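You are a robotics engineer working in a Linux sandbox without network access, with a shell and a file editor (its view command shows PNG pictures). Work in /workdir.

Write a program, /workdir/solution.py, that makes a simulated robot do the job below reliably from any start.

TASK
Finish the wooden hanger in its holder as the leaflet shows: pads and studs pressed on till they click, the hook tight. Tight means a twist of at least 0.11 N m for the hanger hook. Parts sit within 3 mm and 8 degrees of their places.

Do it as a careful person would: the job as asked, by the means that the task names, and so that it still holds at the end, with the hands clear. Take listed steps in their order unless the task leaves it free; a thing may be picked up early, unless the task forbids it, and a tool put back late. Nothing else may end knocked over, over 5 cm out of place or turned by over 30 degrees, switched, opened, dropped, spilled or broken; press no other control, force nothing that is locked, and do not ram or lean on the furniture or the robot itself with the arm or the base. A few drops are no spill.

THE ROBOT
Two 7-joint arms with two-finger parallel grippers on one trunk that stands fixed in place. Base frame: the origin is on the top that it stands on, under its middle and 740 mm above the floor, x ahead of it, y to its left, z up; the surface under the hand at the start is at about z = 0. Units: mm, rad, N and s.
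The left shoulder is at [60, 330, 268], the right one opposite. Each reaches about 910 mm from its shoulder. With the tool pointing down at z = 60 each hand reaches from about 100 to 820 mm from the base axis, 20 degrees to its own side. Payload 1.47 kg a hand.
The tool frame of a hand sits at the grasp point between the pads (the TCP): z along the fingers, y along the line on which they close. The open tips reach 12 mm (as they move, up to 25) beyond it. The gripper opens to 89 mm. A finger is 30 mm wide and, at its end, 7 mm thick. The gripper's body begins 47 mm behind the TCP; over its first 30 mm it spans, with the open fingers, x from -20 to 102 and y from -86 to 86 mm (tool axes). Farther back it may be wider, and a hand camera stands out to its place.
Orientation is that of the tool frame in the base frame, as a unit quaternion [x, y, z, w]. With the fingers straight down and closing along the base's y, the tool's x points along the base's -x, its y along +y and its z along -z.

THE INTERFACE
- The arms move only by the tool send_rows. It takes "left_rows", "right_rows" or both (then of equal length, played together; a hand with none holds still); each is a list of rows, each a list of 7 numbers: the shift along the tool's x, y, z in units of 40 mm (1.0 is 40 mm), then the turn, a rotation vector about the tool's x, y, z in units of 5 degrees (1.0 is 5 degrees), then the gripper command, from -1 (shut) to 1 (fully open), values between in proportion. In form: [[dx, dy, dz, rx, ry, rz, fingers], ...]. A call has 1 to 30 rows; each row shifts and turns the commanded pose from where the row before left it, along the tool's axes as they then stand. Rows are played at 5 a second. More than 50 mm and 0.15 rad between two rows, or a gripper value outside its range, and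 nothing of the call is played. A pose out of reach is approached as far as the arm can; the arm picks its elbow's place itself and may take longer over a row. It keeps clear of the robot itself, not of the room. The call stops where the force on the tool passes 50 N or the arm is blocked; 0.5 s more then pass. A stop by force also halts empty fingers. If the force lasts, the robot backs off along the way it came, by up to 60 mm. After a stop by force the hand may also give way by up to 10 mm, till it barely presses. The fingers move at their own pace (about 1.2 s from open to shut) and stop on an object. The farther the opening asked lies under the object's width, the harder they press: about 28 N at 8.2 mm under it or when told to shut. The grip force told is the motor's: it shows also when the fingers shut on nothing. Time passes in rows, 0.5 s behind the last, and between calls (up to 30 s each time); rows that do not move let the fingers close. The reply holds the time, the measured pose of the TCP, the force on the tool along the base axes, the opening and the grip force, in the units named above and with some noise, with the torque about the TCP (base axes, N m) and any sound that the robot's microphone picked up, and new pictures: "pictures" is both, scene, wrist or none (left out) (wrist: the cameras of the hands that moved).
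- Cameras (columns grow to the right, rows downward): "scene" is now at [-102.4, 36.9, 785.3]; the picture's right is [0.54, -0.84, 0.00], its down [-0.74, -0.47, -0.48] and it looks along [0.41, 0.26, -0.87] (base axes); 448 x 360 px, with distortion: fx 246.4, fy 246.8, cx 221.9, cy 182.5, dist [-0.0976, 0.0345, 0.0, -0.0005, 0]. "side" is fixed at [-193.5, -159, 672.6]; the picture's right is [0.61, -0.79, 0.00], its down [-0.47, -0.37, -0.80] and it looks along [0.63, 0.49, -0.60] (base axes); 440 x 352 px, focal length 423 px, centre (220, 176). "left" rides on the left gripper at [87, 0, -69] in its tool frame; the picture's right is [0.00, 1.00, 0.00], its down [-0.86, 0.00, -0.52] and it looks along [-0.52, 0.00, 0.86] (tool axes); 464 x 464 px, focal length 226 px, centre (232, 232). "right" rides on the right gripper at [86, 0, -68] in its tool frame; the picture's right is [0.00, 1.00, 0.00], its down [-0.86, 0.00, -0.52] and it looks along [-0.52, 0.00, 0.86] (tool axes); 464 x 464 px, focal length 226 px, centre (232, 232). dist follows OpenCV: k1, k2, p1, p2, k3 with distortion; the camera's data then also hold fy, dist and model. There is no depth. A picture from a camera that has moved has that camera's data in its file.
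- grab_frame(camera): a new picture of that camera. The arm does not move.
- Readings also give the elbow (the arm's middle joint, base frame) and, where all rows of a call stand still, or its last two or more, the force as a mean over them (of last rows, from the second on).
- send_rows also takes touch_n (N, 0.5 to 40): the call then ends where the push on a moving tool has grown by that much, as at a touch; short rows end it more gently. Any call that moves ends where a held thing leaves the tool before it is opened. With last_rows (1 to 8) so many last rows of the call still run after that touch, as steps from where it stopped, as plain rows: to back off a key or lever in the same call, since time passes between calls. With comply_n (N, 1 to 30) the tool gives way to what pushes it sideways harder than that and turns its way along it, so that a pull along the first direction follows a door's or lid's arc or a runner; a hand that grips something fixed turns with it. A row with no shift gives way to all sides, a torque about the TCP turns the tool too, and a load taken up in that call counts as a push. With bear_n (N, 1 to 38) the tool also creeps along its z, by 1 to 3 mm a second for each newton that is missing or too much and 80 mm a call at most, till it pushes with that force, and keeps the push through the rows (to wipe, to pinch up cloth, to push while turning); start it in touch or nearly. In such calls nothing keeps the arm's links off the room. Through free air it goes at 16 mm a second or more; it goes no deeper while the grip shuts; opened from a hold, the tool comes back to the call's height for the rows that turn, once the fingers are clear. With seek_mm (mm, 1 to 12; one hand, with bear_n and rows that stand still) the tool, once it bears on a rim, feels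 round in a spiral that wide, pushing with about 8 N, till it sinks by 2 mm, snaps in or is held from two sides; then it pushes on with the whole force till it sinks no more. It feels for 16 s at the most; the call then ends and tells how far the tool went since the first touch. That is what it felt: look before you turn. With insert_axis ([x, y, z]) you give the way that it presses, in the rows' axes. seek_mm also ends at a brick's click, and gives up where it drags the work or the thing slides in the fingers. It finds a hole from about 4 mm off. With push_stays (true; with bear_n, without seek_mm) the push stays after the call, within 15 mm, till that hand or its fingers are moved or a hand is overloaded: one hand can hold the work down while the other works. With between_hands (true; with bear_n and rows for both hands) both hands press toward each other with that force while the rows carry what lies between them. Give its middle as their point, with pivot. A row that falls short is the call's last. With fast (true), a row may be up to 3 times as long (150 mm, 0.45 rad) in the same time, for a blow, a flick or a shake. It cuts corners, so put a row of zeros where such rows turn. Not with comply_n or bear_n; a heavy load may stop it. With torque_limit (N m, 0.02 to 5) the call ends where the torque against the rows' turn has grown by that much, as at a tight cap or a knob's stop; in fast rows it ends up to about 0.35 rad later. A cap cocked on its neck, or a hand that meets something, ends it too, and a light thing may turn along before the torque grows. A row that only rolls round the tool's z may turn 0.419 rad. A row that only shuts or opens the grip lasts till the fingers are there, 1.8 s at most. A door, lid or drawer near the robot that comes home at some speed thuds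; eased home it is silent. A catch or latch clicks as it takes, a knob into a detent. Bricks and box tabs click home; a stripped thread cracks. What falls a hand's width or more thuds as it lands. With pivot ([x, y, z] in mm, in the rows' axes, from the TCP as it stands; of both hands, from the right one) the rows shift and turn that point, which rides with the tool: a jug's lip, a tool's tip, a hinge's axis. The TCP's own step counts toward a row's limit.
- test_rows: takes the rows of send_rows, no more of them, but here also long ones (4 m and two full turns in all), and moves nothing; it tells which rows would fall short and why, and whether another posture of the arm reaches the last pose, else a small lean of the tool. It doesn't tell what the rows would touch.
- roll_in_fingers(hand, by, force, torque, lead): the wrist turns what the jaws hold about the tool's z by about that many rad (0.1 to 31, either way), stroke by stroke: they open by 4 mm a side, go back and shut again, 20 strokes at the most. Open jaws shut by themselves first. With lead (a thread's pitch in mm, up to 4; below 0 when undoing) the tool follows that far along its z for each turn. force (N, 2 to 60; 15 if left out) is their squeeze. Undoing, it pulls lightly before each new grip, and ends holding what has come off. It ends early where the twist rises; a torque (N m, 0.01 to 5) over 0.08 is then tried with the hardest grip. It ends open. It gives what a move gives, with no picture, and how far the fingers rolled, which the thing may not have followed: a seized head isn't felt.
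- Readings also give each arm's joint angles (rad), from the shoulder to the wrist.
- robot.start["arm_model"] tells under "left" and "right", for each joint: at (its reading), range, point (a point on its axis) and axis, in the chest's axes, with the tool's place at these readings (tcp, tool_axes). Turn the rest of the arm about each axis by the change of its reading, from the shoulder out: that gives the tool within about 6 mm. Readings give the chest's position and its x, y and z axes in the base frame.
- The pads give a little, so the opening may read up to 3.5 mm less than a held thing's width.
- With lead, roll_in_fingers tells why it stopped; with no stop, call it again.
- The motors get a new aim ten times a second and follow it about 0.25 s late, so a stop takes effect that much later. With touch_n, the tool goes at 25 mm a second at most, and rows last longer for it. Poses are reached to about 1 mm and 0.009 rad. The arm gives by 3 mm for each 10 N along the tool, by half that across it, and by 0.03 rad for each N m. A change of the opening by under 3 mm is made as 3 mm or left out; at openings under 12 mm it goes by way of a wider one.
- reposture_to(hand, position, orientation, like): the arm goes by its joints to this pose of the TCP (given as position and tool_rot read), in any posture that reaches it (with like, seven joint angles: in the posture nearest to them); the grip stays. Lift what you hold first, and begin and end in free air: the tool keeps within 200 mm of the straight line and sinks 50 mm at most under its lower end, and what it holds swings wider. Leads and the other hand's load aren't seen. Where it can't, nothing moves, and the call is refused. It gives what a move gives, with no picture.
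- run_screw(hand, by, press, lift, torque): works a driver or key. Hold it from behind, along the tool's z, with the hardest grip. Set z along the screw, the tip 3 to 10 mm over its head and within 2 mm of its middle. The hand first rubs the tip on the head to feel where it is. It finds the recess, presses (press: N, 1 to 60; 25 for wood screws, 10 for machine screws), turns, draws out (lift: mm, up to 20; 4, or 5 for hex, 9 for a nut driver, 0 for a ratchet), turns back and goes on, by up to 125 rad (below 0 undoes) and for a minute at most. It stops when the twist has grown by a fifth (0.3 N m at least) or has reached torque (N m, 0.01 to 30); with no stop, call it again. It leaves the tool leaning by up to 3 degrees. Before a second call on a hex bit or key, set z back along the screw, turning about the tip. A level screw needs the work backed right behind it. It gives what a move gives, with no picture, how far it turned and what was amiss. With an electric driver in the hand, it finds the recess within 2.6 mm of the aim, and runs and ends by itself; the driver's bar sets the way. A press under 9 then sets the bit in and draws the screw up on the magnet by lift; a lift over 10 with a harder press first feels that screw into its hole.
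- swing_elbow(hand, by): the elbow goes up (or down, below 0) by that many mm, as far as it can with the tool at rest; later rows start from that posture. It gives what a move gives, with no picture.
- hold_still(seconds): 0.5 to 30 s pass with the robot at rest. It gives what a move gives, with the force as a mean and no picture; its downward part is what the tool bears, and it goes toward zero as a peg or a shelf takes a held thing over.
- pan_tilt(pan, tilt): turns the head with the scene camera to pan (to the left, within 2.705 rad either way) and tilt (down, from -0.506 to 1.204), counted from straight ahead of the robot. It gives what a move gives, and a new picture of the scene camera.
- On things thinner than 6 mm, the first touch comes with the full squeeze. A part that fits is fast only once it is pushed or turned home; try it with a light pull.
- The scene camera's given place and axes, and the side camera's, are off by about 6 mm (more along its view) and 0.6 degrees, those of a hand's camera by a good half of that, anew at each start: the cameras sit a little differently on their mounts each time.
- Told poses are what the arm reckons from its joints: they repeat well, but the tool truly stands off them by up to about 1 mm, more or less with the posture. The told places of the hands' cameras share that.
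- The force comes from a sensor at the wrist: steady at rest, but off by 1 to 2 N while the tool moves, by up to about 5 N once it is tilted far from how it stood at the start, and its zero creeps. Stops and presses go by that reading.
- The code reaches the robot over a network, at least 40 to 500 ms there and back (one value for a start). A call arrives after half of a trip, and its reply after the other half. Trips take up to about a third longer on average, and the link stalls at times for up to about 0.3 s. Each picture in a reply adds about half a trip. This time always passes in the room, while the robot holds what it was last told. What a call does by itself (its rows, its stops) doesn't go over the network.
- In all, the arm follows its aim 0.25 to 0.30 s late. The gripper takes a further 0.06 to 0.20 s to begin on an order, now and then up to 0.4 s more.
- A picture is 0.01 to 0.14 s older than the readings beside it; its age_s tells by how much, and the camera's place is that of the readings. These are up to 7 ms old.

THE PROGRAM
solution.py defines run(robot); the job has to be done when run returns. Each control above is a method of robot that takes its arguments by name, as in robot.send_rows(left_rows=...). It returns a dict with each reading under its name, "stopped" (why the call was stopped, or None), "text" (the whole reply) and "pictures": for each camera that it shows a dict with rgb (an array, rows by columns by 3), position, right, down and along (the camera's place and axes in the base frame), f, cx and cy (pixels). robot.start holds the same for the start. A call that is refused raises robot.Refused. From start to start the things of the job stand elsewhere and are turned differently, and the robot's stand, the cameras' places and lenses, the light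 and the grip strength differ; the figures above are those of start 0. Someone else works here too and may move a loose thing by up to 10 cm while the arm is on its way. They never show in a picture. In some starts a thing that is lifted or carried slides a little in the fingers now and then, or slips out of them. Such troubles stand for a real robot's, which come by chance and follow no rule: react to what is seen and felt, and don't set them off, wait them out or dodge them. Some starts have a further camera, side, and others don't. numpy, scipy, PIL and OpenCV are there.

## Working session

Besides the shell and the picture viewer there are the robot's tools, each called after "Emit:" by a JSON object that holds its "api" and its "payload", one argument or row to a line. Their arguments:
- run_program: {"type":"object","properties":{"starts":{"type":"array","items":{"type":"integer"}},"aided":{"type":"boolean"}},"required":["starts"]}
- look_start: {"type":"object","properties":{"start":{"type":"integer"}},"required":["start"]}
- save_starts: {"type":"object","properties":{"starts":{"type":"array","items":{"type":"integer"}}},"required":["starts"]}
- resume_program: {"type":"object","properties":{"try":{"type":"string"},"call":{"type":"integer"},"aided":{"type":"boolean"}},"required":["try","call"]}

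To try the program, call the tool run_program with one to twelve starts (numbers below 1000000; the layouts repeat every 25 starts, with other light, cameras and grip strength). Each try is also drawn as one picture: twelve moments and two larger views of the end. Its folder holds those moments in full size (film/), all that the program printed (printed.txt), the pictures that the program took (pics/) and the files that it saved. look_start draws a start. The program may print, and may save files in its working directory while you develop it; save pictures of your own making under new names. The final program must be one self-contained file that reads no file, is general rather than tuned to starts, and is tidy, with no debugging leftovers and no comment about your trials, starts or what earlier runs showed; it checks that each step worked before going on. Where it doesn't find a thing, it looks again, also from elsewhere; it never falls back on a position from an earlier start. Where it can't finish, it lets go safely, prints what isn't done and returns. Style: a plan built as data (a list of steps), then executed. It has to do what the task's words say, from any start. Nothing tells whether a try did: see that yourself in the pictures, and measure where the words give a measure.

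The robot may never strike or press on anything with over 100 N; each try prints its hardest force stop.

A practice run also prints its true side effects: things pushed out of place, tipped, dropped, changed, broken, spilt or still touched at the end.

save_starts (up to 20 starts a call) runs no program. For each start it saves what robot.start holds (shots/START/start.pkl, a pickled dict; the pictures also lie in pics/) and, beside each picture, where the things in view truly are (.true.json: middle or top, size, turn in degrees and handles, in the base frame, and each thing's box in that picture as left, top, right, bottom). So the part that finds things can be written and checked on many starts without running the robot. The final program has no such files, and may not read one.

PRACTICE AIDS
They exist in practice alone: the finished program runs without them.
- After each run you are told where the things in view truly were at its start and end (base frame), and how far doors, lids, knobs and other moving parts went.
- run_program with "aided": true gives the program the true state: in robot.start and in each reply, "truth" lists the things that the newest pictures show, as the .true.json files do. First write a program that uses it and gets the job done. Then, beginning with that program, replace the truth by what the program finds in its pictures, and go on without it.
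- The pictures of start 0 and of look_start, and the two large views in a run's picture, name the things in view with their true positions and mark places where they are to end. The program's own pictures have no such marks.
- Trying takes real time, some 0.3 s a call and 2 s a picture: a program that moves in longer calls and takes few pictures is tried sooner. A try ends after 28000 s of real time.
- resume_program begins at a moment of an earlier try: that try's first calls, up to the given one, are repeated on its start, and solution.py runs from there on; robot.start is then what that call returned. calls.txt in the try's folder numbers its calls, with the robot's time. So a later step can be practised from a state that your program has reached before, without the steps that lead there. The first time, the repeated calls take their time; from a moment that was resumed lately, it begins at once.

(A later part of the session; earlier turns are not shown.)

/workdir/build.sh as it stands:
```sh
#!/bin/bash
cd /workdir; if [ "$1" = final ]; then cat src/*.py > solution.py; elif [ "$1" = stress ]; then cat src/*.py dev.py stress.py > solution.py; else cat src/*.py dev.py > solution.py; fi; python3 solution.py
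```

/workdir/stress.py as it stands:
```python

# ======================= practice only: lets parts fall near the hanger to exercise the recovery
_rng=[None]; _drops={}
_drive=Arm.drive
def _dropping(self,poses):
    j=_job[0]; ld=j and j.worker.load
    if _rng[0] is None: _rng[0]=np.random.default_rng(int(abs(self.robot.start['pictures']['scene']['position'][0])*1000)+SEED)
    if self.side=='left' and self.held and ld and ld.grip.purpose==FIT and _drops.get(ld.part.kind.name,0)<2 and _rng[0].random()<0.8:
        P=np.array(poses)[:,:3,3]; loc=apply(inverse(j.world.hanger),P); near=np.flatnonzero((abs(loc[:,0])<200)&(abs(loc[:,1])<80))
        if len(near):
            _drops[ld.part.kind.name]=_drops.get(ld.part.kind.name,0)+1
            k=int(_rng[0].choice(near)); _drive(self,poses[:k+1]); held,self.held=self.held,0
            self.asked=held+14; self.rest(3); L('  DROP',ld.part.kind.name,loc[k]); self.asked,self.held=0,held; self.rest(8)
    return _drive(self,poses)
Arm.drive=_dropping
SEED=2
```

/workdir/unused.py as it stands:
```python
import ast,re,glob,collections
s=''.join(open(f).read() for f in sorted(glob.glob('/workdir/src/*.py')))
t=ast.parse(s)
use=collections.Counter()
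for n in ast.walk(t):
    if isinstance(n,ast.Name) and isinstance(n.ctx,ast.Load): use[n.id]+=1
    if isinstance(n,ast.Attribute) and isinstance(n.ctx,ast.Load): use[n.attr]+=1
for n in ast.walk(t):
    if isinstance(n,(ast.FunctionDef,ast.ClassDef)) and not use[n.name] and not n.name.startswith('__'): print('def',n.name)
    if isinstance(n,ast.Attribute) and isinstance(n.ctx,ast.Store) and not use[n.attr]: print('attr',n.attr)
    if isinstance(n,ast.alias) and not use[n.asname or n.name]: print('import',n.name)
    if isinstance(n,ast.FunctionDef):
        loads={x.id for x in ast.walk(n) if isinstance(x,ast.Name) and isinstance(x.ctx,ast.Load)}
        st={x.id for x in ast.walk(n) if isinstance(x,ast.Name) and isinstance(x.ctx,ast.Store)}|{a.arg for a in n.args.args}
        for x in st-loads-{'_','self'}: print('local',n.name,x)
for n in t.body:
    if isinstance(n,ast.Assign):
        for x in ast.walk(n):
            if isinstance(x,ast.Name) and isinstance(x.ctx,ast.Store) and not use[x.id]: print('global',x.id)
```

```bash
cd /workdir && cat src/65_vision.py
```

```text
# ---------------------------------------------------------------- pictures

def blurred(image, sigma):
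    return cv2.GaussianBlur(np.asarray(image, np.float32), (0, 0), sigma)


def grown(mask, pixels):
    disc = cv2.getStructuringElement(cv2.MORPH_ELLIPSE, (2 * pixels + 1, 2 * pixels + 1))
    return cv2.dilate(mask.astype(np.uint8), disc) > 0


def shrunk(mask, pixels):
    return ~grown(~mask, pixels)


def sample(image, pixels):
    return cv2.remap(np.asarray(image, np.float32), pixels.astype(np.float32), None, cv2.INTER_LINEAR)


class View:
    """A picture of a hand's camera. The mount, which the camera's views share, corrects its told pose."""

    def __init__(self, picture, tool, opening, mount):
        axes = np.c_[picture["right"], picture["down"], picture["along"]]
        self.told = pose(picture["position"], Rotation.from_matrix(axes).as_rotvec())
        self.mount, self.tool, self.opening = mount, tool, opening
        self.focal, self.centre = picture["f"], np.array([picture["cx"], picture["cy"]]) - 0.5
        self.size = np.array(picture["rgb"].shape[1::-1])
        red, green, blue = np.moveaxis(np.log(blurred(picture["rgb"], 0.5) + 4), 2, 0)
        self.tones = np.dstack([red - green, green - blue, (red + green + blue) / 3])
        self.unhidden = ~self.mask(hand_shape(opening), tool, 4)
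        self.world, self.plain, self.scores = None, None, {}

    @property
    def pose(self):
        return self.told @ self.mount

    @property
    def eye(self):
        return self.pose[:3, 3]

    def pixels(self, local):
        return local[..., :2] / np.maximum(local[..., 2:], 1) * self.focal + self.centre

    def project(self, points):
        return self.pixels(apply(inverse(self.pose), points))

    def scale(self, point):
        """Pixels to the mm at this point."""
        return self.focal / max(apply(inverse(self.pose), [point])[0, 2], 40)

    def rays(self, pixels):
        return np.concatenate([(pixels - self.centre) / self.focal, np.ones_like(pixels[..., :1])], -1)

    def on_level(self, pixels, z=0.0):
        """Where the rays of these pixels meet a level plane."""
        rays = self.rays(pixels) @ self.pose[:3, :3].T
        return self.eye + rays * (z - self.eye[2]) / np.minimum(rays[..., 2:], -0.01)

    def draw(self, shape, frame, corner, size, fineness=1):
        """The shape's silhouette in a window of the picture, from 0 to 1."""
        canvas = np.zeros((size[1] * fineness, size[0] * fineness), np.uint8)
        to_camera = inverse(self.pose) @ frame
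        for solid in shape:
            local = apply(to_camera, solid.corners)
            ahead = local[:, 2] > 15
            if not ahead.all():
                front, back = local[ahead][:, None], local[~ahead]
                cuts = front + (back - front) * (front[..., 2:] - 15) / (front[..., 2:] - back[:, 2:])
                local = np.vstack([local[ahead], cuts.reshape(-1, 3)])
            if len(local):
                outline = ((self.pixels(local) - corner + 0.5) * fineness - 0.5) * 8
                cv2.fillConvexPoly(canvas, cv2.convexHull(np.rint(outline).astype(np.int32)), 255, shift=3)
        return cv2.resize(canvas, tuple(size), interpolation=cv2.INTER_AREA) / np.float32(255)

    def mask(self, shape, frame=np.eye(4), margin=1):
        return grown(self.draw(shape, frame, (0, 0), self.size) > 0, margin)

    def sort_colours(self, world):
        """Scores each pixel for the colours of the job's things, as they differ from the table's wood.

        The parts stand out where the background is plain: the table, the holder or the hanger.
        """
        pixels = np.dstack(np.meshgrid(*map(np.arange, self.size))).astype(float)
        table = on_grid(world.table, self.on_level(pixels)) & ~self.mask(world.robot_solids + world.leaflet_solids)
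        hanger = self.mask(world.hanger_solids)
        self.world, self.plain = world, self.unhidden & (table | shrunk(hanger, 4))
        bare = self.plain & ~hanger
        wood = np.median(self.tones[bare if bare.sum() > 2000 else self.unhidden], axis=0)
        red, yellow, light = np.moveaxis(self.tones - wood, 2, 0)
        warmth, rosiness = red + yellow, red - 0.7 * yellow
        woody = (np.abs(blurred(rosiness, 1)) < 0.05) & (np.abs(blurred(warmth, 1)) < 0.17) & (light > -0.6)
        # Glare pales the wood, so paleness counts from that of the wood close by. It pales the dark holder, too.
        nearest = ndimage.distance_transform_edt(~shrunk(bare, 3), return_distances=False, return_indices=True)
        level = np.clip(128 + 250 * warmth[tuple(nearest)], 0, 255).astype(np.uint8)
        paleness = ((cv2.medianBlur(level, 2 * int(12000 / max(self.eye[2], 100)) + 1) - 128.0) / 250 - warmth) / 0.28
        paleness *= np.where(hanger, np.clip((light + 0.55) / 0.4, 0, 1) * (paleness > 0), 1)
        paleness = np.minimum(paleness, 2 - np.abs(rosiness) / 0.08)
        # Chrome that mirrors the table shows only by its sparkle.
        ambient = cv2.medianBlur(np.clip(150 + 100 * light, 0, 255).astype(np.uint8), 21) / 100 - 1.5
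        sparkle = blurred(np.abs(light - ambient), 0.8)
        scores = {"wood": woody,
                  "pink": rosiness / 0.5,
                  "yellow": (yellow - 2.2 * np.maximum(red, 0)) / 0.8,
                  "pale": paleness,
                  "chrome": np.maximum(paleness, shrunk(bare, 2) * sparkle / 0.45),
                  "paper": (warmth < -0.15) & (light > 0),
                  "brown": (warmth > 0.2) | ((light < -0.35) & (warmth > -0.3))}
        self.scores = {colour: np.clip(score, -0.2, 1).astype(np.float32) for colour, score in scores.items()}


def table_map(views, colour, z=0.0, screens=()):
    """The share of the views that show this colour over each cell of the table."""
    votes, voters = 0, 0.2
    for view in views:
        pixels = view.project(GRID + z * UP)
        seen = sample(view.unhidden & ~view.mask(screens), pixels)
        votes, voters = votes + seen * sample(view.scores[colour], pixels), voters + seen
    return votes / voters


def best_placement(layers, yaws, allowed):
    """The frame at which rectangles (xs, ys) collect the highest sum of means of their maps, and that sum."""
    offsets = GRID[:101, :101] - GRID[50, 50]
    best = -np.inf, None
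    for yaw in yaws:
        x, y, _ = np.moveaxis(apply(flat_pose(0, 0, -yaw), offsets), 2, 0)
        total = 0
        for values, xs, ys in layers:
            inside = np.clip(np.min([x - xs[0], xs[1] - x, y - ys[0], ys[1] - y], axis=0) / CELL + 0.5, 0, 1)
            total = total + cv2.filter2D(values, -1, inside / inside.sum())
        cell = np.unravel_index(np.where(allowed, total, -np.inf).argmax(), total.shape)
        if total[cell] > best[0]:
            best = total[cell], flat_pose(*GRID[cell][:2], yaw)
    return best[::-1]


# ---------------------------------------------------------------- finding the hanger, the leaflet and the table

EDGE_ROUNDING = 1.0         # the rounded edges of the wood look this much lower than sharp ones


def find_hanger(views):
    brown, wood = table_map(views, "brown", PLATE_TOP), table_map(views, "wood", PLATE_TOP)
    layers = [(brown - wood, (-160, 160), (-35, 35))] + [((wood - brown) / 4, xs, ys) for xs, ys in (
        ((-160, 160), (-60, -35)), ((-160, 160), (35, 50)), ((-190, -160), (-35, 35)), ((160, 190), (-35, 35)))]
    frame, merit = best_placement(layers, np.arange(-180, 0, 2) * DEG, True)
    return frame if merit > 0.8 else None


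def find_leaflet(views, world):
    paper, wood = (table_map(views, colour, screens=world.screens()) for colour in ("paper", "wood"))
    layers = [(paper - wood, (-210, 210), (0, 25)), ((wood - paper) / 2, (-210, 210), (-20, 0)),
              ((wood - paper) / 8, (-240, -210), (0, 25)), ((wood - paper) / 8, (210, 240), (0, 25))]
    behind = apply(inverse(world.hanger), GRID)[..., 1] > 30
    frame, merit = best_placement(layers, azimuth(world.hanger[:, 0]) + np.arange(-36, 36, 1.0) * DEG, behind)
    return frame if merit > 0.8 else None


def find_table(views, world, leaflet):
    """The wood that the holder, the leaflet and the arm stand on, with the gaps filled that small things leave."""
    under_arm = np.linalg.norm(GRID - world.foot, axis=2) < 75
    under_holder = world.off_hanger(GRID) < 15
    under_leaflet = (np.abs(apply(inverse(leaflet), GRID)[..., :2]) < (200, 20)).all(2)
    wood = (table_map(views, "wood", screens=world.screens()) > 0.45) | under_arm | under_holder | under_leaflet
    patches = ndimage.label(grown(shrunk(wood, 1), 1))[0]
    return np.pad(shrunk(grown(patches == np.median(patches[under_holder]), 8), 9)[1:-1, 1:-1], 1)


def visible_edges(view, frame, screens):
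    """Points on the hanger's edges that show in the view (hanger's frame), and the way across each in the picture."""
    eye = apply(inverse(frame), [view.eye])[0]
    segments = []
    for solid in HANGER:
        outline = cv2.convexHull(view.project(apply(frame, solid.corners)).astype(np.float32), returnPoints=False)
        rim = solid.corners[outline[:, 0]]
        segments += zip(rim, np.roll(rim, 1, axis=0)) if solid in PINS else solid.creases
    counts = [int(np.linalg.norm(end - start) / 3) + 1 for start, end in segments]
    points = np.vstack([start + (np.arange(n)[:, None] + 0.5) / n * (end - start)
                        for (start, end), n in zip(segments, counts)])
    steps = np.repeat([(end - start) / n for (start, end), n in zip(segments, counts)], counts, axis=0)
    aside = 0.4 * unit(np.cross(steps, points - eye))
    left, left_normals = cast(HANGER, eye, unit(points - aside - eye))
    right, right_normals = cast(HANGER, eye, unit(points + aside - eye))
    shown = np.minimum(left, right) > np.linalg.norm(points - eye, axis=1) - 3
    shown &= (np.maximum(left, right) > np.minimum(left, right) + 5) | ((left_normals * right_normals).sum(1) < 0.82)
    pixels = view.project(apply(frame, points))
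    shown &= sample(view.unhidden & ~view.mask(screens, margin=4), pixels[None])[0] > 0.99
    shown &= ((pixels > 8) & (pixels < view.size - 9)).all(1)
    along = view.project(apply(frame, points + steps)) - pixels
    points[:, 2] -= EDGE_ROUNDING * (points[:, 2] > 1)
    return points[shown], (along[:, ::-1] * (1, -1))[shown]


def fit_hanger(views, frame, screens, leeway, widths):
    """Lays the hanger's edges on those in the views, catching them from ever fewer pixels (widths) away.

    The leeway says how far the frame (x, y, yaw) and the camera's mount (shift, turn) may be expected
    to change. Corrects the mount and returns the frame.
    """
    mount, offsets, leeway = views[0].mount, np.arange(-9, 9.1, 0.5), np.array(leeway)
    total = np.zeros(9)

    def seen(view, points, change):
        camera = view.pose @ pose(change[3:6], change[6:])
        return view.pixels(apply(inverse(camera) @ frame @ flat_pose(*change[:3]), points))

    for width in widths:
        slopes, strengths, lengths = [np.zeros((0, 9))], [np.zeros((0, len(offsets)))], [[]]
        for view in views:
            points, across = visible_edges(view, frame, screens)
            if len(points):
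                pixels = seen(view, points, np.zeros(9))
                slopes.append(np.array([((seen(view, points, nudge / 100) - pixels) * unit(across)).sum(1) * 100
                                        for nudge in np.diag(leeway)]).T)
                tones = sample(view.tones * (1.5, 1.5, 1), pixels[:, None] + offsets[:, None] * unit(across)[:, None])
                strength = (np.gradient(tones, axis=1) ** 2).sum(2)
                strengths.append(strength / (strength.sum(1, keepdims=True) + 0.01))
                lengths.append(np.linalg.norm(across, axis=1))
        slopes, strengths, lengths = np.vstack(slopes), np.vstack(strengths), np.concatenate(lengths)
        change = np.zeros(9)
        for _ in range(15):
            nearness = np.exp(-0.5 * ((offsets - (slopes @ change)[:, None]) / width) ** 2)
            pull = strengths * nearness * lengths[:, None] / 10
            stiffness = slopes.T @ (pull.sum(1)[:, None] * slopes) + np.eye(9)
            change = np.linalg.solve(stiffness, slopes.T @ pull @ offsets - total)
        total += change
        change *= leeway
        frame = frame @ flat_pose(*change[:3])
        mount[:] = mount @ pose(change[3:6], change[6:])
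    return frame


# ---------------------------------------------------------------- finding the parts

class Patch:
    """A window of a view round a point, with the scores for one colour, less what hides any of the given corners."""

    def __init__(self, view, valid, colour, point, radius, corners):
        self.view, self.scale = view, min(view.scale(point), 2.5)
        half = int(radius * self.scale * 1.25) + 4
        self.corner, self.size = np.rint(view.project([point])[0]) - half, (2 * half + 1, 2 * half + 1)
        pixels = self.corner + np.dstack(np.meshgrid(*map(np.arange, self.size)))
        hiding = [solid for solid in view.world.hanger_solids
                  if (solid.cast(view.eye, corners - view.eye)[0] < 0.98).any()]
        self.valid = (sample(valid, pixels) > 0.5) & ~grown(view.draw(hiding, np.eye(4), self.corner, self.size) > 0, 1)
        self.score = sample(view.scores[colour], pixels) * self.valid

    def draw(self, shape, frame, shift=0):
        return blurred(self.view.draw(shape, frame, self.corner - shift, self.size, 3), 1)

    def shading(self, shape, frame, shift):
        """How well the light and shade inside the silhouette go with the ways that the shape faces, from 0 to 1."""
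        inside = (self.view.draw(shape, frame, self.corner - shift, self.size, 3) > 0.99) & self.valid
        core = shrunk(inside, 1)
        if core.sum() < 30:
            return 0.0
        pixels = self.corner + np.argwhere(inside)[:, ::-1]
        camera = inverse(frame) @ self.view.pose
        facing = np.zeros((*inside.shape, 3))
        facing[inside] = cast(shape, camera[:3, 3], self.view.rays(pixels - shift) @ camera[:3, :3].T)[1]
        basis = np.c_[blurred(facing, 1)[core], blurred(inside, 1)[core], np.ones(core.sum())]
        light = sample(self.view.tones[..., 2], pixels[None])[0, core[inside]]
        misfit = light - basis @ np.linalg.lstsq(basis, light, rcond=None)[0]
        return 1 - (misfit.var() + 4e-4) / (light.var() + 4e-4)


def fit_silhouette(shape, posed, patches, nudges, rounds=6):
    """Finds the change for which posed(change) lays the shape's silhouette on the patches' scores.

    Each view may be off a little by itself. Returns the change with the support: the correlation of
    silhouette and scores, less where the shape is faint, mostly hidden or shaded unlike itself.
    """
    count, shifts = len(nudges), np.zeros((len(patches), 2))
    change, unknowns = np.zeros(count), count + shifts.size
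    stiffness = np.r_[[0.3] * count, np.repeat([1 / np.sqrt(patch.scale) for patch in patches], 2)]
    for turn in range(rounds + 1):
        slopes, errors = [np.diag(stiffness)], [-stiffness * np.r_[np.zeros(count), shifts.ravel()]]
        matches, weights = np.zeros((2, len(patches)))
        for k, (patch, shift) in enumerate(zip(patches, shifts)):
            drawn = patch.draw(shape, posed(change), shift)
            near = grown(drawn > 0.2, int(2 + 3 * patch.scale)) & patch.valid
            if drawn[near].sum() < 0.3 * drawn.sum() + 3:
                continue
            model, score = drawn[near] - drawn[near].mean(), patch.score[near] - patch.score[near].mean()
            gain = max(model @ score / (model @ model + 1e-6), 0)
            matches[k] = gain * np.linalg.norm(model) / (np.linalg.norm(score) + 1e-6) * min(1, gain / 0.3)
            weights[k] = (drawn[near].sum() / drawn.sum()) ** 2 * np.sqrt(patch.scale)
            slope = np.zeros((unknowns, near.sum()))
            slope[:count] = [(patch.draw(shape, posed(change + nudge), shift)
                              - patch.draw(shape, posed(change - nudge), shift))[near] / 2 for nudge in np.diag(nudges)]
            slope[count + 2 * k:][:2] = -np.array(np.gradient(drawn))[::-1, near]
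            slopes.append(gain * (slope.T - slope.mean(1)))
            errors.append(score - gain * model)
        weights /= weights.sum() + 0.12
        step = np.clip(np.linalg.lstsq(np.vstack(slopes), np.concatenate(errors), rcond=None)[0], -4, 4)
        if turn == rounds or np.abs(step).max() < 0.1 or matches @ weights < min(0.1 + 0.1 * turn, 0.3):
            break
        change += step[:count] * nudges
        shifts += step[count:].reshape(-1, 2)
    shadings = np.array([patch.shading(shape, posed(change), shift) if match else 0
                         for patch, shift, match in zip(patches, shifts, matches)])
    return change, (matches * (0.9 + 0.1 * shadings)) @ weights


def best_first(parts):
    return sorted(parts, key=lambda part: -part.support)


def rough_guesses(kind, patch, level):
    """For each way to rest at this level, the places where the part best matches the patch."""
    guesses = []
    for rest, lie in kind.rests.items():
        resting = Part(kind, rest, np.eye(4))
        shape, height, turns = kind.on_table(rest), resting.middle[2], resting.symmetry
        centre = patch.corner + patch.size[0] // 2
        reach, spot = patch.size[0] // 4, patch.view.on_level(centre, level + height) - height * UP
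        matches = []
        for yaw in np.arange(0, 360 / turns, 15) * DEG:
            drawn = patch.draw(shape, pose(spot, (0, 0, yaw)) @ lie)
            near = grown(drawn > 0.2, int(2 + 4 * patch.scale))
            model = np.float32(near * (drawn - drawn.sum() / max(near.sum(), 1)))
            _, match, _, at = cv2.minMaxLoc(cv2.matchTemplate(np.pad(patch.score, reach), model, cv2.TM_CCORR))
            point = patch.view.on_level(centre + at - reach, level + height)
            matches.append((match / (np.linalg.norm(model) + 1), yaw, point))
        for before, (match, yaw, point), after in zip(matches[-1:] + matches, matches, matches[1:] + matches):
            if match >= max(before[0], after[0]):
                guesses.append(Part(kind, rest, pose(point - height * UP, (0, 0, yaw)), match))
    guesses = best_first(guess for guess in guesses if patch.view.world.lets_rest(guess, 12))
    return [guess for k, guess in enumerate(guesses) if guess.support >= 0.7 * guesses[0].support
            and sum(better.rest == guess.rest for better in guesses[:k]) < 3]


def blobs(view, valid, colour):
    """Area, centre and extent of each blob of this colour, in pixels. The higher level stands out of glare."""
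    for level in (0.25, 0.65):
        coloured = grown(valid & (blurred(view.scores[colour] * valid, 0.7) > level), 1)
        _, _, stats, centres = cv2.connectedComponentsWithStats(coloured.astype(np.uint8))
        yield from zip(stats[1:, 4], centres[1:], stats[1:, 2:4].max(1))


def refine(part, views, valids):
    """Moves the part to where it best matches the valid pixels of the views."""
    kind, place, lie, world = part.kind, part.place, part.kind.rests[part.rest], views[0].world
    patches = [Patch(*seen, kind.colour, part.middle, kind.radius, part.corners[::3]) for seen in zip(views, valids)]
    patches = sorted(patches, key=lambda patch: -patch.valid.mean() ** 2 * patch.scale)[:5]
    change, part.support = fit_silhouette(
        kind.on_table(part.rest), lambda change: place @ flat_pose(*change) @ lie,
        [patch for patch in patches if patch.valid.any()], (0.7, 0.7, 1 / kind.radius))
    part.place = place @ flat_pose(*change)
    if not world.lets_rest(part, 5):
        part.support = 0.0
    return part


def find_parts(kind, views, others, near=None):
    """The parts of this kind that the views show beside the others, the best supported first.

    One that fell may also have come to rest on the holder, or loosely on its seat.
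    """
    hiding = [solid for other in others for solid in placed(other.kind.shape, other.pose)]
    valids = [view.plain & ~view.mask(hiding, margin=3) for view in views]
    leads = []
    for view, valid in zip(views, valids):
        for area, centre, extent in blobs(view, valid, kind.colour):
            point = view.on_level(centre, 10 if near is None else near[2])
            close = near is None or np.linalg.norm(point - near) < kind.radius + 15
            if close and 0.45 < extent / view.scale(point) / kind.radius < 7:
                leads.append((area, view, valid, centre, point))
    found, tried = [], []
    for _, view, valid, centre, point in sorted(leads, key=lambda lead: -lead[0]):
        reach = 0.6 * kind.radius * view.scale(point)
        if sum(part.support for part in found if np.linalg.norm(view.project([part.middle])[0] - centre) < reach) < 1.3:
            guesses = []
            for level in (0, PLATE_TOP, JAWS_TOP, kind.seat):
                point = view.on_level(centre, level + 10)
                if not level or view.world.off_hanger(point) < kind.radius:
                    patch = Patch(view, valid, kind.colour, point, 1.3 * kind.radius, np.array([point + 30 * UP]))
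                    guesses += rough_guesses(kind, patch, level)
            tried += [refine(guess, views, valids) for guess in guesses]
            found += best_first(guesses)[:1]
    found = best_first(found)
    for part in found:
        part.doubtful = any(part.overlaps(rival) and not part.lies_like(rival) and rival.support > part.support - 0.008
                            for rival in tried)
    return [part for k, part in enumerate(found) if not any(part.overlaps(better) for better in found[:k])]
```

```bash
cd /workdir && cat src/70_eyes.py
```

```text
# ---------------------------------------------------------------- looking with a hand's camera

# The order in which a survey picks out the parts, with the support needed. The hook's nut looks much like a stud.
SEARCH_ORDER = [(PAD, 0.5), (RING, 0.5), (STUD, 0.78), (HOOK, 0.5), (STUD, 0.62)]
# Radius, bearing, yaw and pitch (degrees) of the stances from which the table is surveyed.
SURVEY = [(270, 85, 0, -8), (270, 40, 0, -12), (270, -5, 0, -12), (270, -50, 0, -12),
          (290, -45, -110, 5), (250, 0, -160, 0), (280, 45, 110, 5)]
MOUNT_LEEWAY = [3] * 3 + [0.01] * 3


class Eyes:
    def __init__(self, arm, world):
        self.arm, self.world, self.mount = arm, world, np.eye(4)
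        self.lens = apply(inverse(arm.tool), [arm.reading["pictures"][arm.side]["position"]])[0]
        self.surveys = 0

    def shoot(self):
        self.arm.rest(1, pictures="wrist")
        view = View(self.arm.reading["pictures"][self.arm.side], self.arm.tool, self.arm.opening, self.mount)
        view.sort_colours(self.world)
        return view

    def look_at(self, point, distance, unlike=(), yaw=None):
        """A view of the point from a clear place near by: from another side than other views, or with this yaw."""
        arm, space = self.arm, Space(self.arm.chain, self.world)
        choices = np.array(list(itertools.product(ALL_ROUND, (-15, 0, 15, 30), (1, 1.3, 1.7, 2.2)))) * (DEG, DEG, 1)
        sight = np.array([-np.sin(20 * DEG), 0, np.cos(20 * DEG)])
        tools = np.array([tool_pose(point, way, pitch) @ pose(-self.lens - far * distance * sight)
                          for way, pitch, far in choices])
        eyes = apply(tools, [self.lens])[:, 0]
        rays = unit(eyes - point)
        costs = arm.chain.effort(arm.aim, tools) + 3 * choices[:, 2]
        pale_backdrop = self.world.leaflet_solids + self.world.robot_solids
        for aside in (10 * heading(way * np.pi / 2) for way in range(4)):
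            costs += 1.5 * (cast(self.world.screens(), point + aside, rays)[0] < choices[:, 2] * distance)
            costs += 1.5 * (cast(pale_backdrop, point + aside + 8 * UP, -rays)[0] < 60)
        for view in unlike:
            costs += 12 * np.maximum(0, rays @ unit(view.eye - point) - np.cos(45 * DEG))
        if yaw is not None:
            costs += 4 * np.abs(wrap(choices[:, 0] - yaw)) + 2 * np.abs(choices[:, 1])
        cover = np.vstack([hand_balls(opening) for opening in np.linspace(0, WIDE_OPEN, 4)])
        costs[(space.ease(tools, cover) < 0.8) | (space.hand_gaps(moved(tools, -25 * UP), cover).min(1) < 5)] = np.inf
        for index in [index for index in np.argsort(costs)[:12:3] if np.isfinite(costs[index])]:
            try:
                arm.travel(tools[index], space)
            except NoWay:
                continue
            return self.shoot()
        raise Trouble("found no place to look from")

    def survey(self):
        """Views from high above; each survey takes them from other places."""
        swerve = (0, 14, -14, 7, -7)[self.surveys % 5]
        self.surveys += 1
        views = []
        for radius, bearing, yaw, pitch in SURVEY:
            stance = np.array([radius + 2 * swerve, (bearing + swerve) * DEG, SAFE_HEIGHT, yaw * DEG, pitch * DEG])
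            try:
                self.arm.travel(self.arm.chain.tools(stance), Space(self.arm.chain, self.world))
            except NoWay:
                continue
            if not views:
                self.arm.fingers(WIDE_OPEN)
            views.append(self.shoot())
        if not views:
            raise Trouble("could not survey the table")
        return views

    def hanger_views(self):
        hanger = self.world.hanger
        yaws = azimuth(hanger[:, 0]) + np.array([2, 1, 0, -1]) * np.pi / 2
        return [self.look_at(hanger[:3, 3] + 140 * UP + 15 * heading(yaw), 150, yaw=yaw) for yaw in yaws]

    def learn_table(self):
        """Finds the hanger, the leaflet, the bare table and the parts, and corrects the camera's mount."""
        world, views = self.world, self.survey()
        leeway = [10, 10, 0.05] + MOUNT_LEEWAY
        frame = find_hanger(views)
        if frame is None:
            raise Trouble("the hanger was not found")
        world.set_hanger(fit_hanger(views, frame, world.robot_solids, leeway, (4, 2.5, 1.5, 1)))
        leaflet = find_leaflet(views, world)
        if leaflet is None:
            raise Trouble("the leaflet was not found")
        world.set_leaflet(leaflet)
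        world.set_table(find_table(views, world, leaflet))
        views += self.hanger_views()
        screens = world.robot_solids + world.leaflet_solids
        world.set_hanger(fit_hanger(views, world.hanger, screens, leeway, (3, 2, 1.2, 1)))
        if not self.gather_parts(views):
            self.gather_parts(views + self.survey())

    def gather_parts(self, views):
        """Replaces what is known of the loose parts by what these views show; tells whether they show all."""
        world = self.world
        for view in views:
            view.sort_colours(world)
        world.parts = [part for part in world.parts if part.fitted]
        for kind, least in SEARCH_ORDER:
            if world.missing(kind):
                found = [part for part in find_parts(kind, views, world.parts) if part.support > least]
                world.parts += found[:world.missing(kind)]
        return not any(world.missing(kind) for kind, _ in SEARCH_ORDER)

    def sighting(self, part, views, near=None):
        """A part like this one that the views show beside the other parts, near a point or round about; or None.

        Less support is asked of a single view, and of a part on the holder, which may lie askew.
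        """
        found = find_parts(part.kind, views, [other for other in self.world.parts if other is not part], near)
        least = part.kind.sure * (0.9 if len(views) == 1 or part.raised else 1)
        alike = (seen for seen in found if seen.support > least and np.linalg.norm(seen.middle - part.middle) < 250)
        return next(alike, None)

    def find_again(self, part, views, near=None):
        """Moves the part to its sighting; tells whether there is one."""
        seen = self.sighting(part, views, near)
        if seen:
            part.rest, part.place, part.support, part.doubtful = seen.rest, seen.place, seen.support, seen.doubtful
        return seen is not None

    def examine(self, part):
        """Takes close views of the part's place until they leave no doubt how it lies; tells whether it is there.

        Glare or a like background can hide it from some sides, so a few views that do not show it are left out.
        """
        blind = []
        while len(blind) < (3 if part.views else 2):
            if len(part.views) >= 2:
                there = self.find_again(part, part.views, part.middle)
                if not (there and part.doubtful and len(part.views) < 4):
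                    return there
            view = self.look_at(part.middle, 165 + part.kind.height / 2, unlike=part.views + blind)
            (part.views if self.sighting(part, [view], part.middle) else blind).append(view)
        part.views += blind
        return False

    def study(self, part):
        """Finds how the part lies. If it has gone, looks round for it."""
        for attempts_left in (2, 1, 0):
            if self.examine(part):
                return
            views, part.views = part.views, []
            if not (attempts_left and (self.find_again(part, views[-1:])
                                       or self.find_again(part, [self.look_at(part.middle, 340, unlike=views)]))):
                break
        self.world.parts.remove(part)
        raise Trouble(f"the {part.kind.name} is not where it was")

    def confirm(self, part):
        """A last look before gripping: whether the part still lies as it did."""
        before, view = replace(part), self.shoot()
        patch = Patch(view, view.plain, part.kind.colour, part.middle, part.kind.radius, part.corners)
        drawn = patch.draw(part.kind.shape, part.pose)
        shown = (drawn * patch.valid).sum()
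        gone = shown > 0.3 * drawn.sum() and (drawn * patch.score).sum() < 0.2 * shown
        part.views = part.views[-3:] + [view]
        there = not gone and self.find_again(part, part.views, part.middle)
        if not there or np.linalg.norm((part.place - before.place)[:2, 3]) > 2.5:
            part.views = [view]
            return False
        part.place = part.turned_like(before.place)
        return part.lies_like(before, 10 * DEG)
```

```bash
cd /workdir && ./build.sh final && python3 unused.py; awk 'length>120' solution.py; grep -n -E "open\(|pickle|truth|import " solution.py; wc solution.py
```

```text
def run
5:import itertools
6:from dataclasses import dataclass, field, replace
7:from typing import Callable
9:import cv2
10:import numpy as np
11:from scipy import ndimage
12:from scipy.spatial import ConvexHull
13:from scipy.spatial.transform import Rotation
 1970 11673 96990 solution.py
```

Emit:
{"api": "run_program", "payload": {
  "starts": [75,76]
}}

```text
start 75: the program ran to its end; ended at 985 s after 540 calls; force stops 0; side effects: none; picture: runs/047_start75/film.png
truly, at the start (base frame, mm): size ring middle [333.0, 132.0, 8.0], turned -180.0 degrees; shoulder pad middle [246.0, 373.0, 15.0], turned -76.0 degrees; strap stud middle [205.0, 101.0, 8.0], turned 107.0 degrees; shoulder pad middle [333.0, 385.0, 15.0], turned -147.0 degrees; strap stud middle [294.0, 221.0, 8.0], turned -5.0 degrees; hanger hook middle [382.0, 224.0, 7.0], turned 137.0 degrees; hanger leaflet middle [611.0, 125.0, 133.0], turned -111.0 degrees; small wooden hanger middle [448.0, 190.0, 75.0], turned -104.0 degrees
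truly, at the end (base frame, mm): size ring middle [448.0, 189.0, 118.0], turned 99.0 degrees; shoulder pad middle [417.0, 69.0, 53.0], turned -104.0 degrees; strap stud middle [431.0, 124.0, 91.0], turned -39.0 degrees; shoulder pad middle [479.0, 309.0, 53.0], turned -104.0 degrees; strap stud middle [464.0, 254.0, 91.0], turned 114.0 degrees; hanger hook middle [448.0, 189.0, 167.0], turned -104.0 degrees; small blue t-shirt middle [330.0, -326.0, 24.0], its own corners (two of the hem, then the upper outer ends) [[319.0, -301.0, 2.0], [289.0, -247.0, 3.0], [311.0, -244.0, 4.0], [374.0, -383.0, 1.0]], the middle of its top edge [366.0, -212.0, 2.0], 26% lying open; folded orange t-shirt middle [221.0, -651.0, 30.0], turned -103.0 degrees; folded white t-shirt middle [226.0, -659.0, 10.0], turned -105.0 degrees
slip the size ring over the post: the fingers closed to 0.0 mm on the size ring
The hanger is finished.

start 76: the program ran to its end; ended at 1190 s after 665 calls; force stops 0; side effects: none; picture: runs/047_start76/film.png
truly, at the start (base frame, mm): size ring middle [311.0, 345.0, 8.0], turned 152.0 degrees; shoulder pad middle [193.0, 341.0, 15.0], turned -162.0 degrees; strap stud middle [269.0, 209.0, 8.0], turned -39.0 degrees; shoulder pad middle [208.0, 153.0, 15.0], turned 105.0 degrees; strap stud middle [318.0, 131.0, 8.0], turned 123.0 degrees; hanger hook middle [363.0, 299.0, 7.0], turned 167.0 degrees; small wooden hanger middle [418.0, 242.0, 75.0], turned -99.0 degrees; hanger leaflet middle [603.0, 222.0, 133.0], turned -96.0 degrees
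truly, at the end (base frame, mm): size ring middle [418.0, 241.0, 118.0], turned -136.0 degrees; shoulder pad middle [437.0, 364.0, 53.0], turned -100.0 degrees; strap stud middle [428.0, 308.0, 91.0], turned 172.0 degrees; shoulder pad middle [399.0, 119.0, 53.0], turned 81.0 degrees; strap stud middle [407.0, 175.0, 91.0], turned -56.0 degrees; hanger hook middle [418.0, 242.0, 167.0], turned -98.0 degrees; small blue t-shirt middle [350.0, -283.0, 24.0], its own corners (two of the hem, then the upper outer ends) [[336.0, -258.0, 2.0], [301.0, -208.0, 3.0], [323.0, -202.0, 4.0], [398.0, -335.0, 1.0]], the middle of its top edge [375.0, -165.0, 2.0], 26% lying open; folded orange t-shirt middle [272.0, -617.0, 30.0], turned -97.0 degrees; folded white t-shirt middle [278.0, -624.0, 10.0], turned -100.0 degrees
press on the left stud: the part slipped out of the fingers
press on the left pad: the part slipped out of the fingers
The hanger is finished.
```

View /workdir/runs/047_start76/film.png

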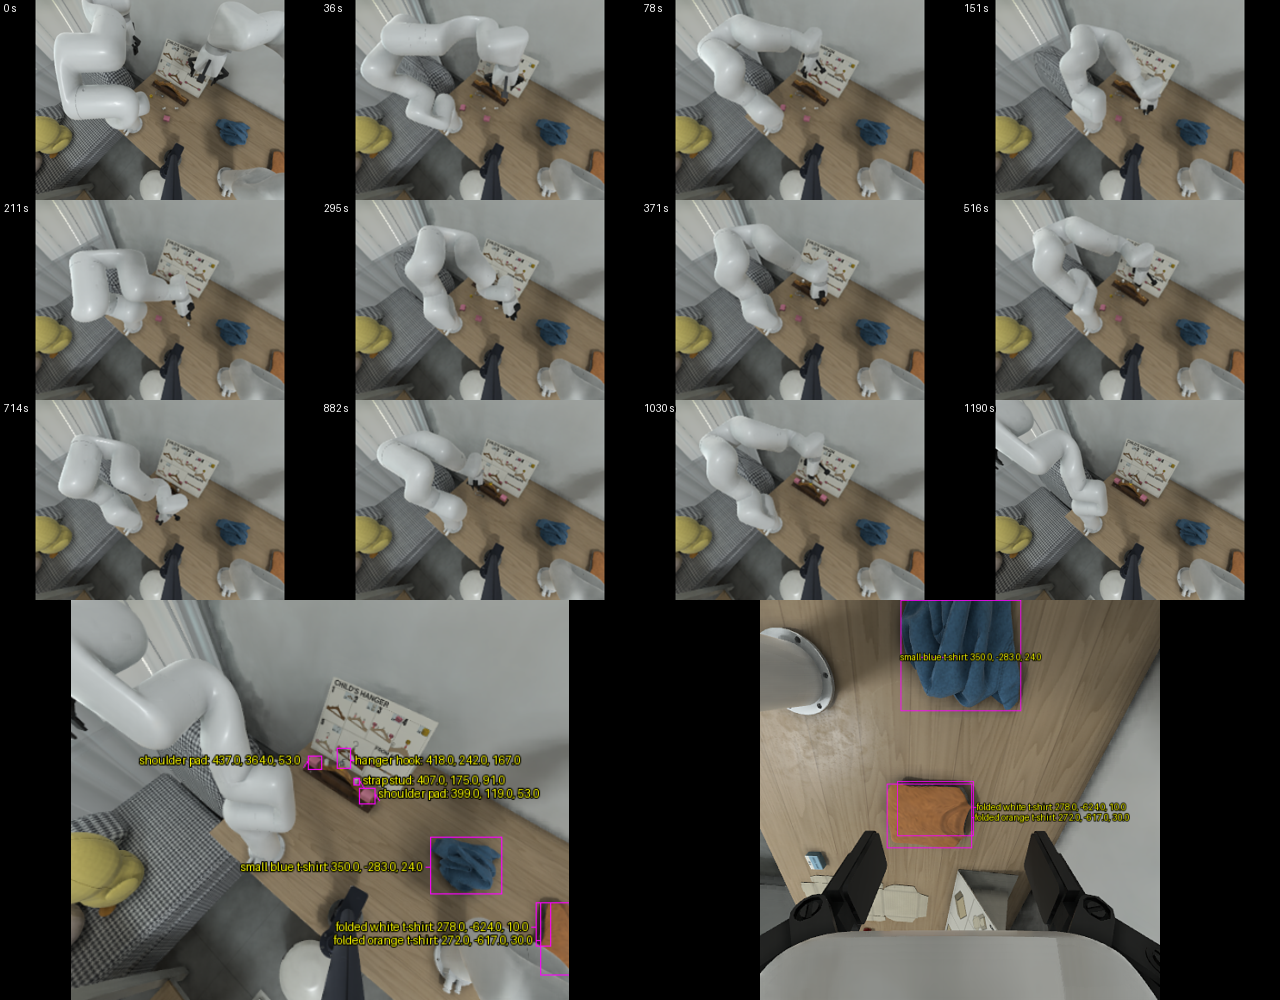

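```bash
cd /workdir; ls runs/047_start76/film | head -30
```

```text
00_0s.png
01_36s.png
02_78s.png
03_151s.png
04_211s.png
05_295s.png
06_371s.png
07_516s.png
08_714s.png
09_882s.png
10_1030s.png
11_1190s.png
```

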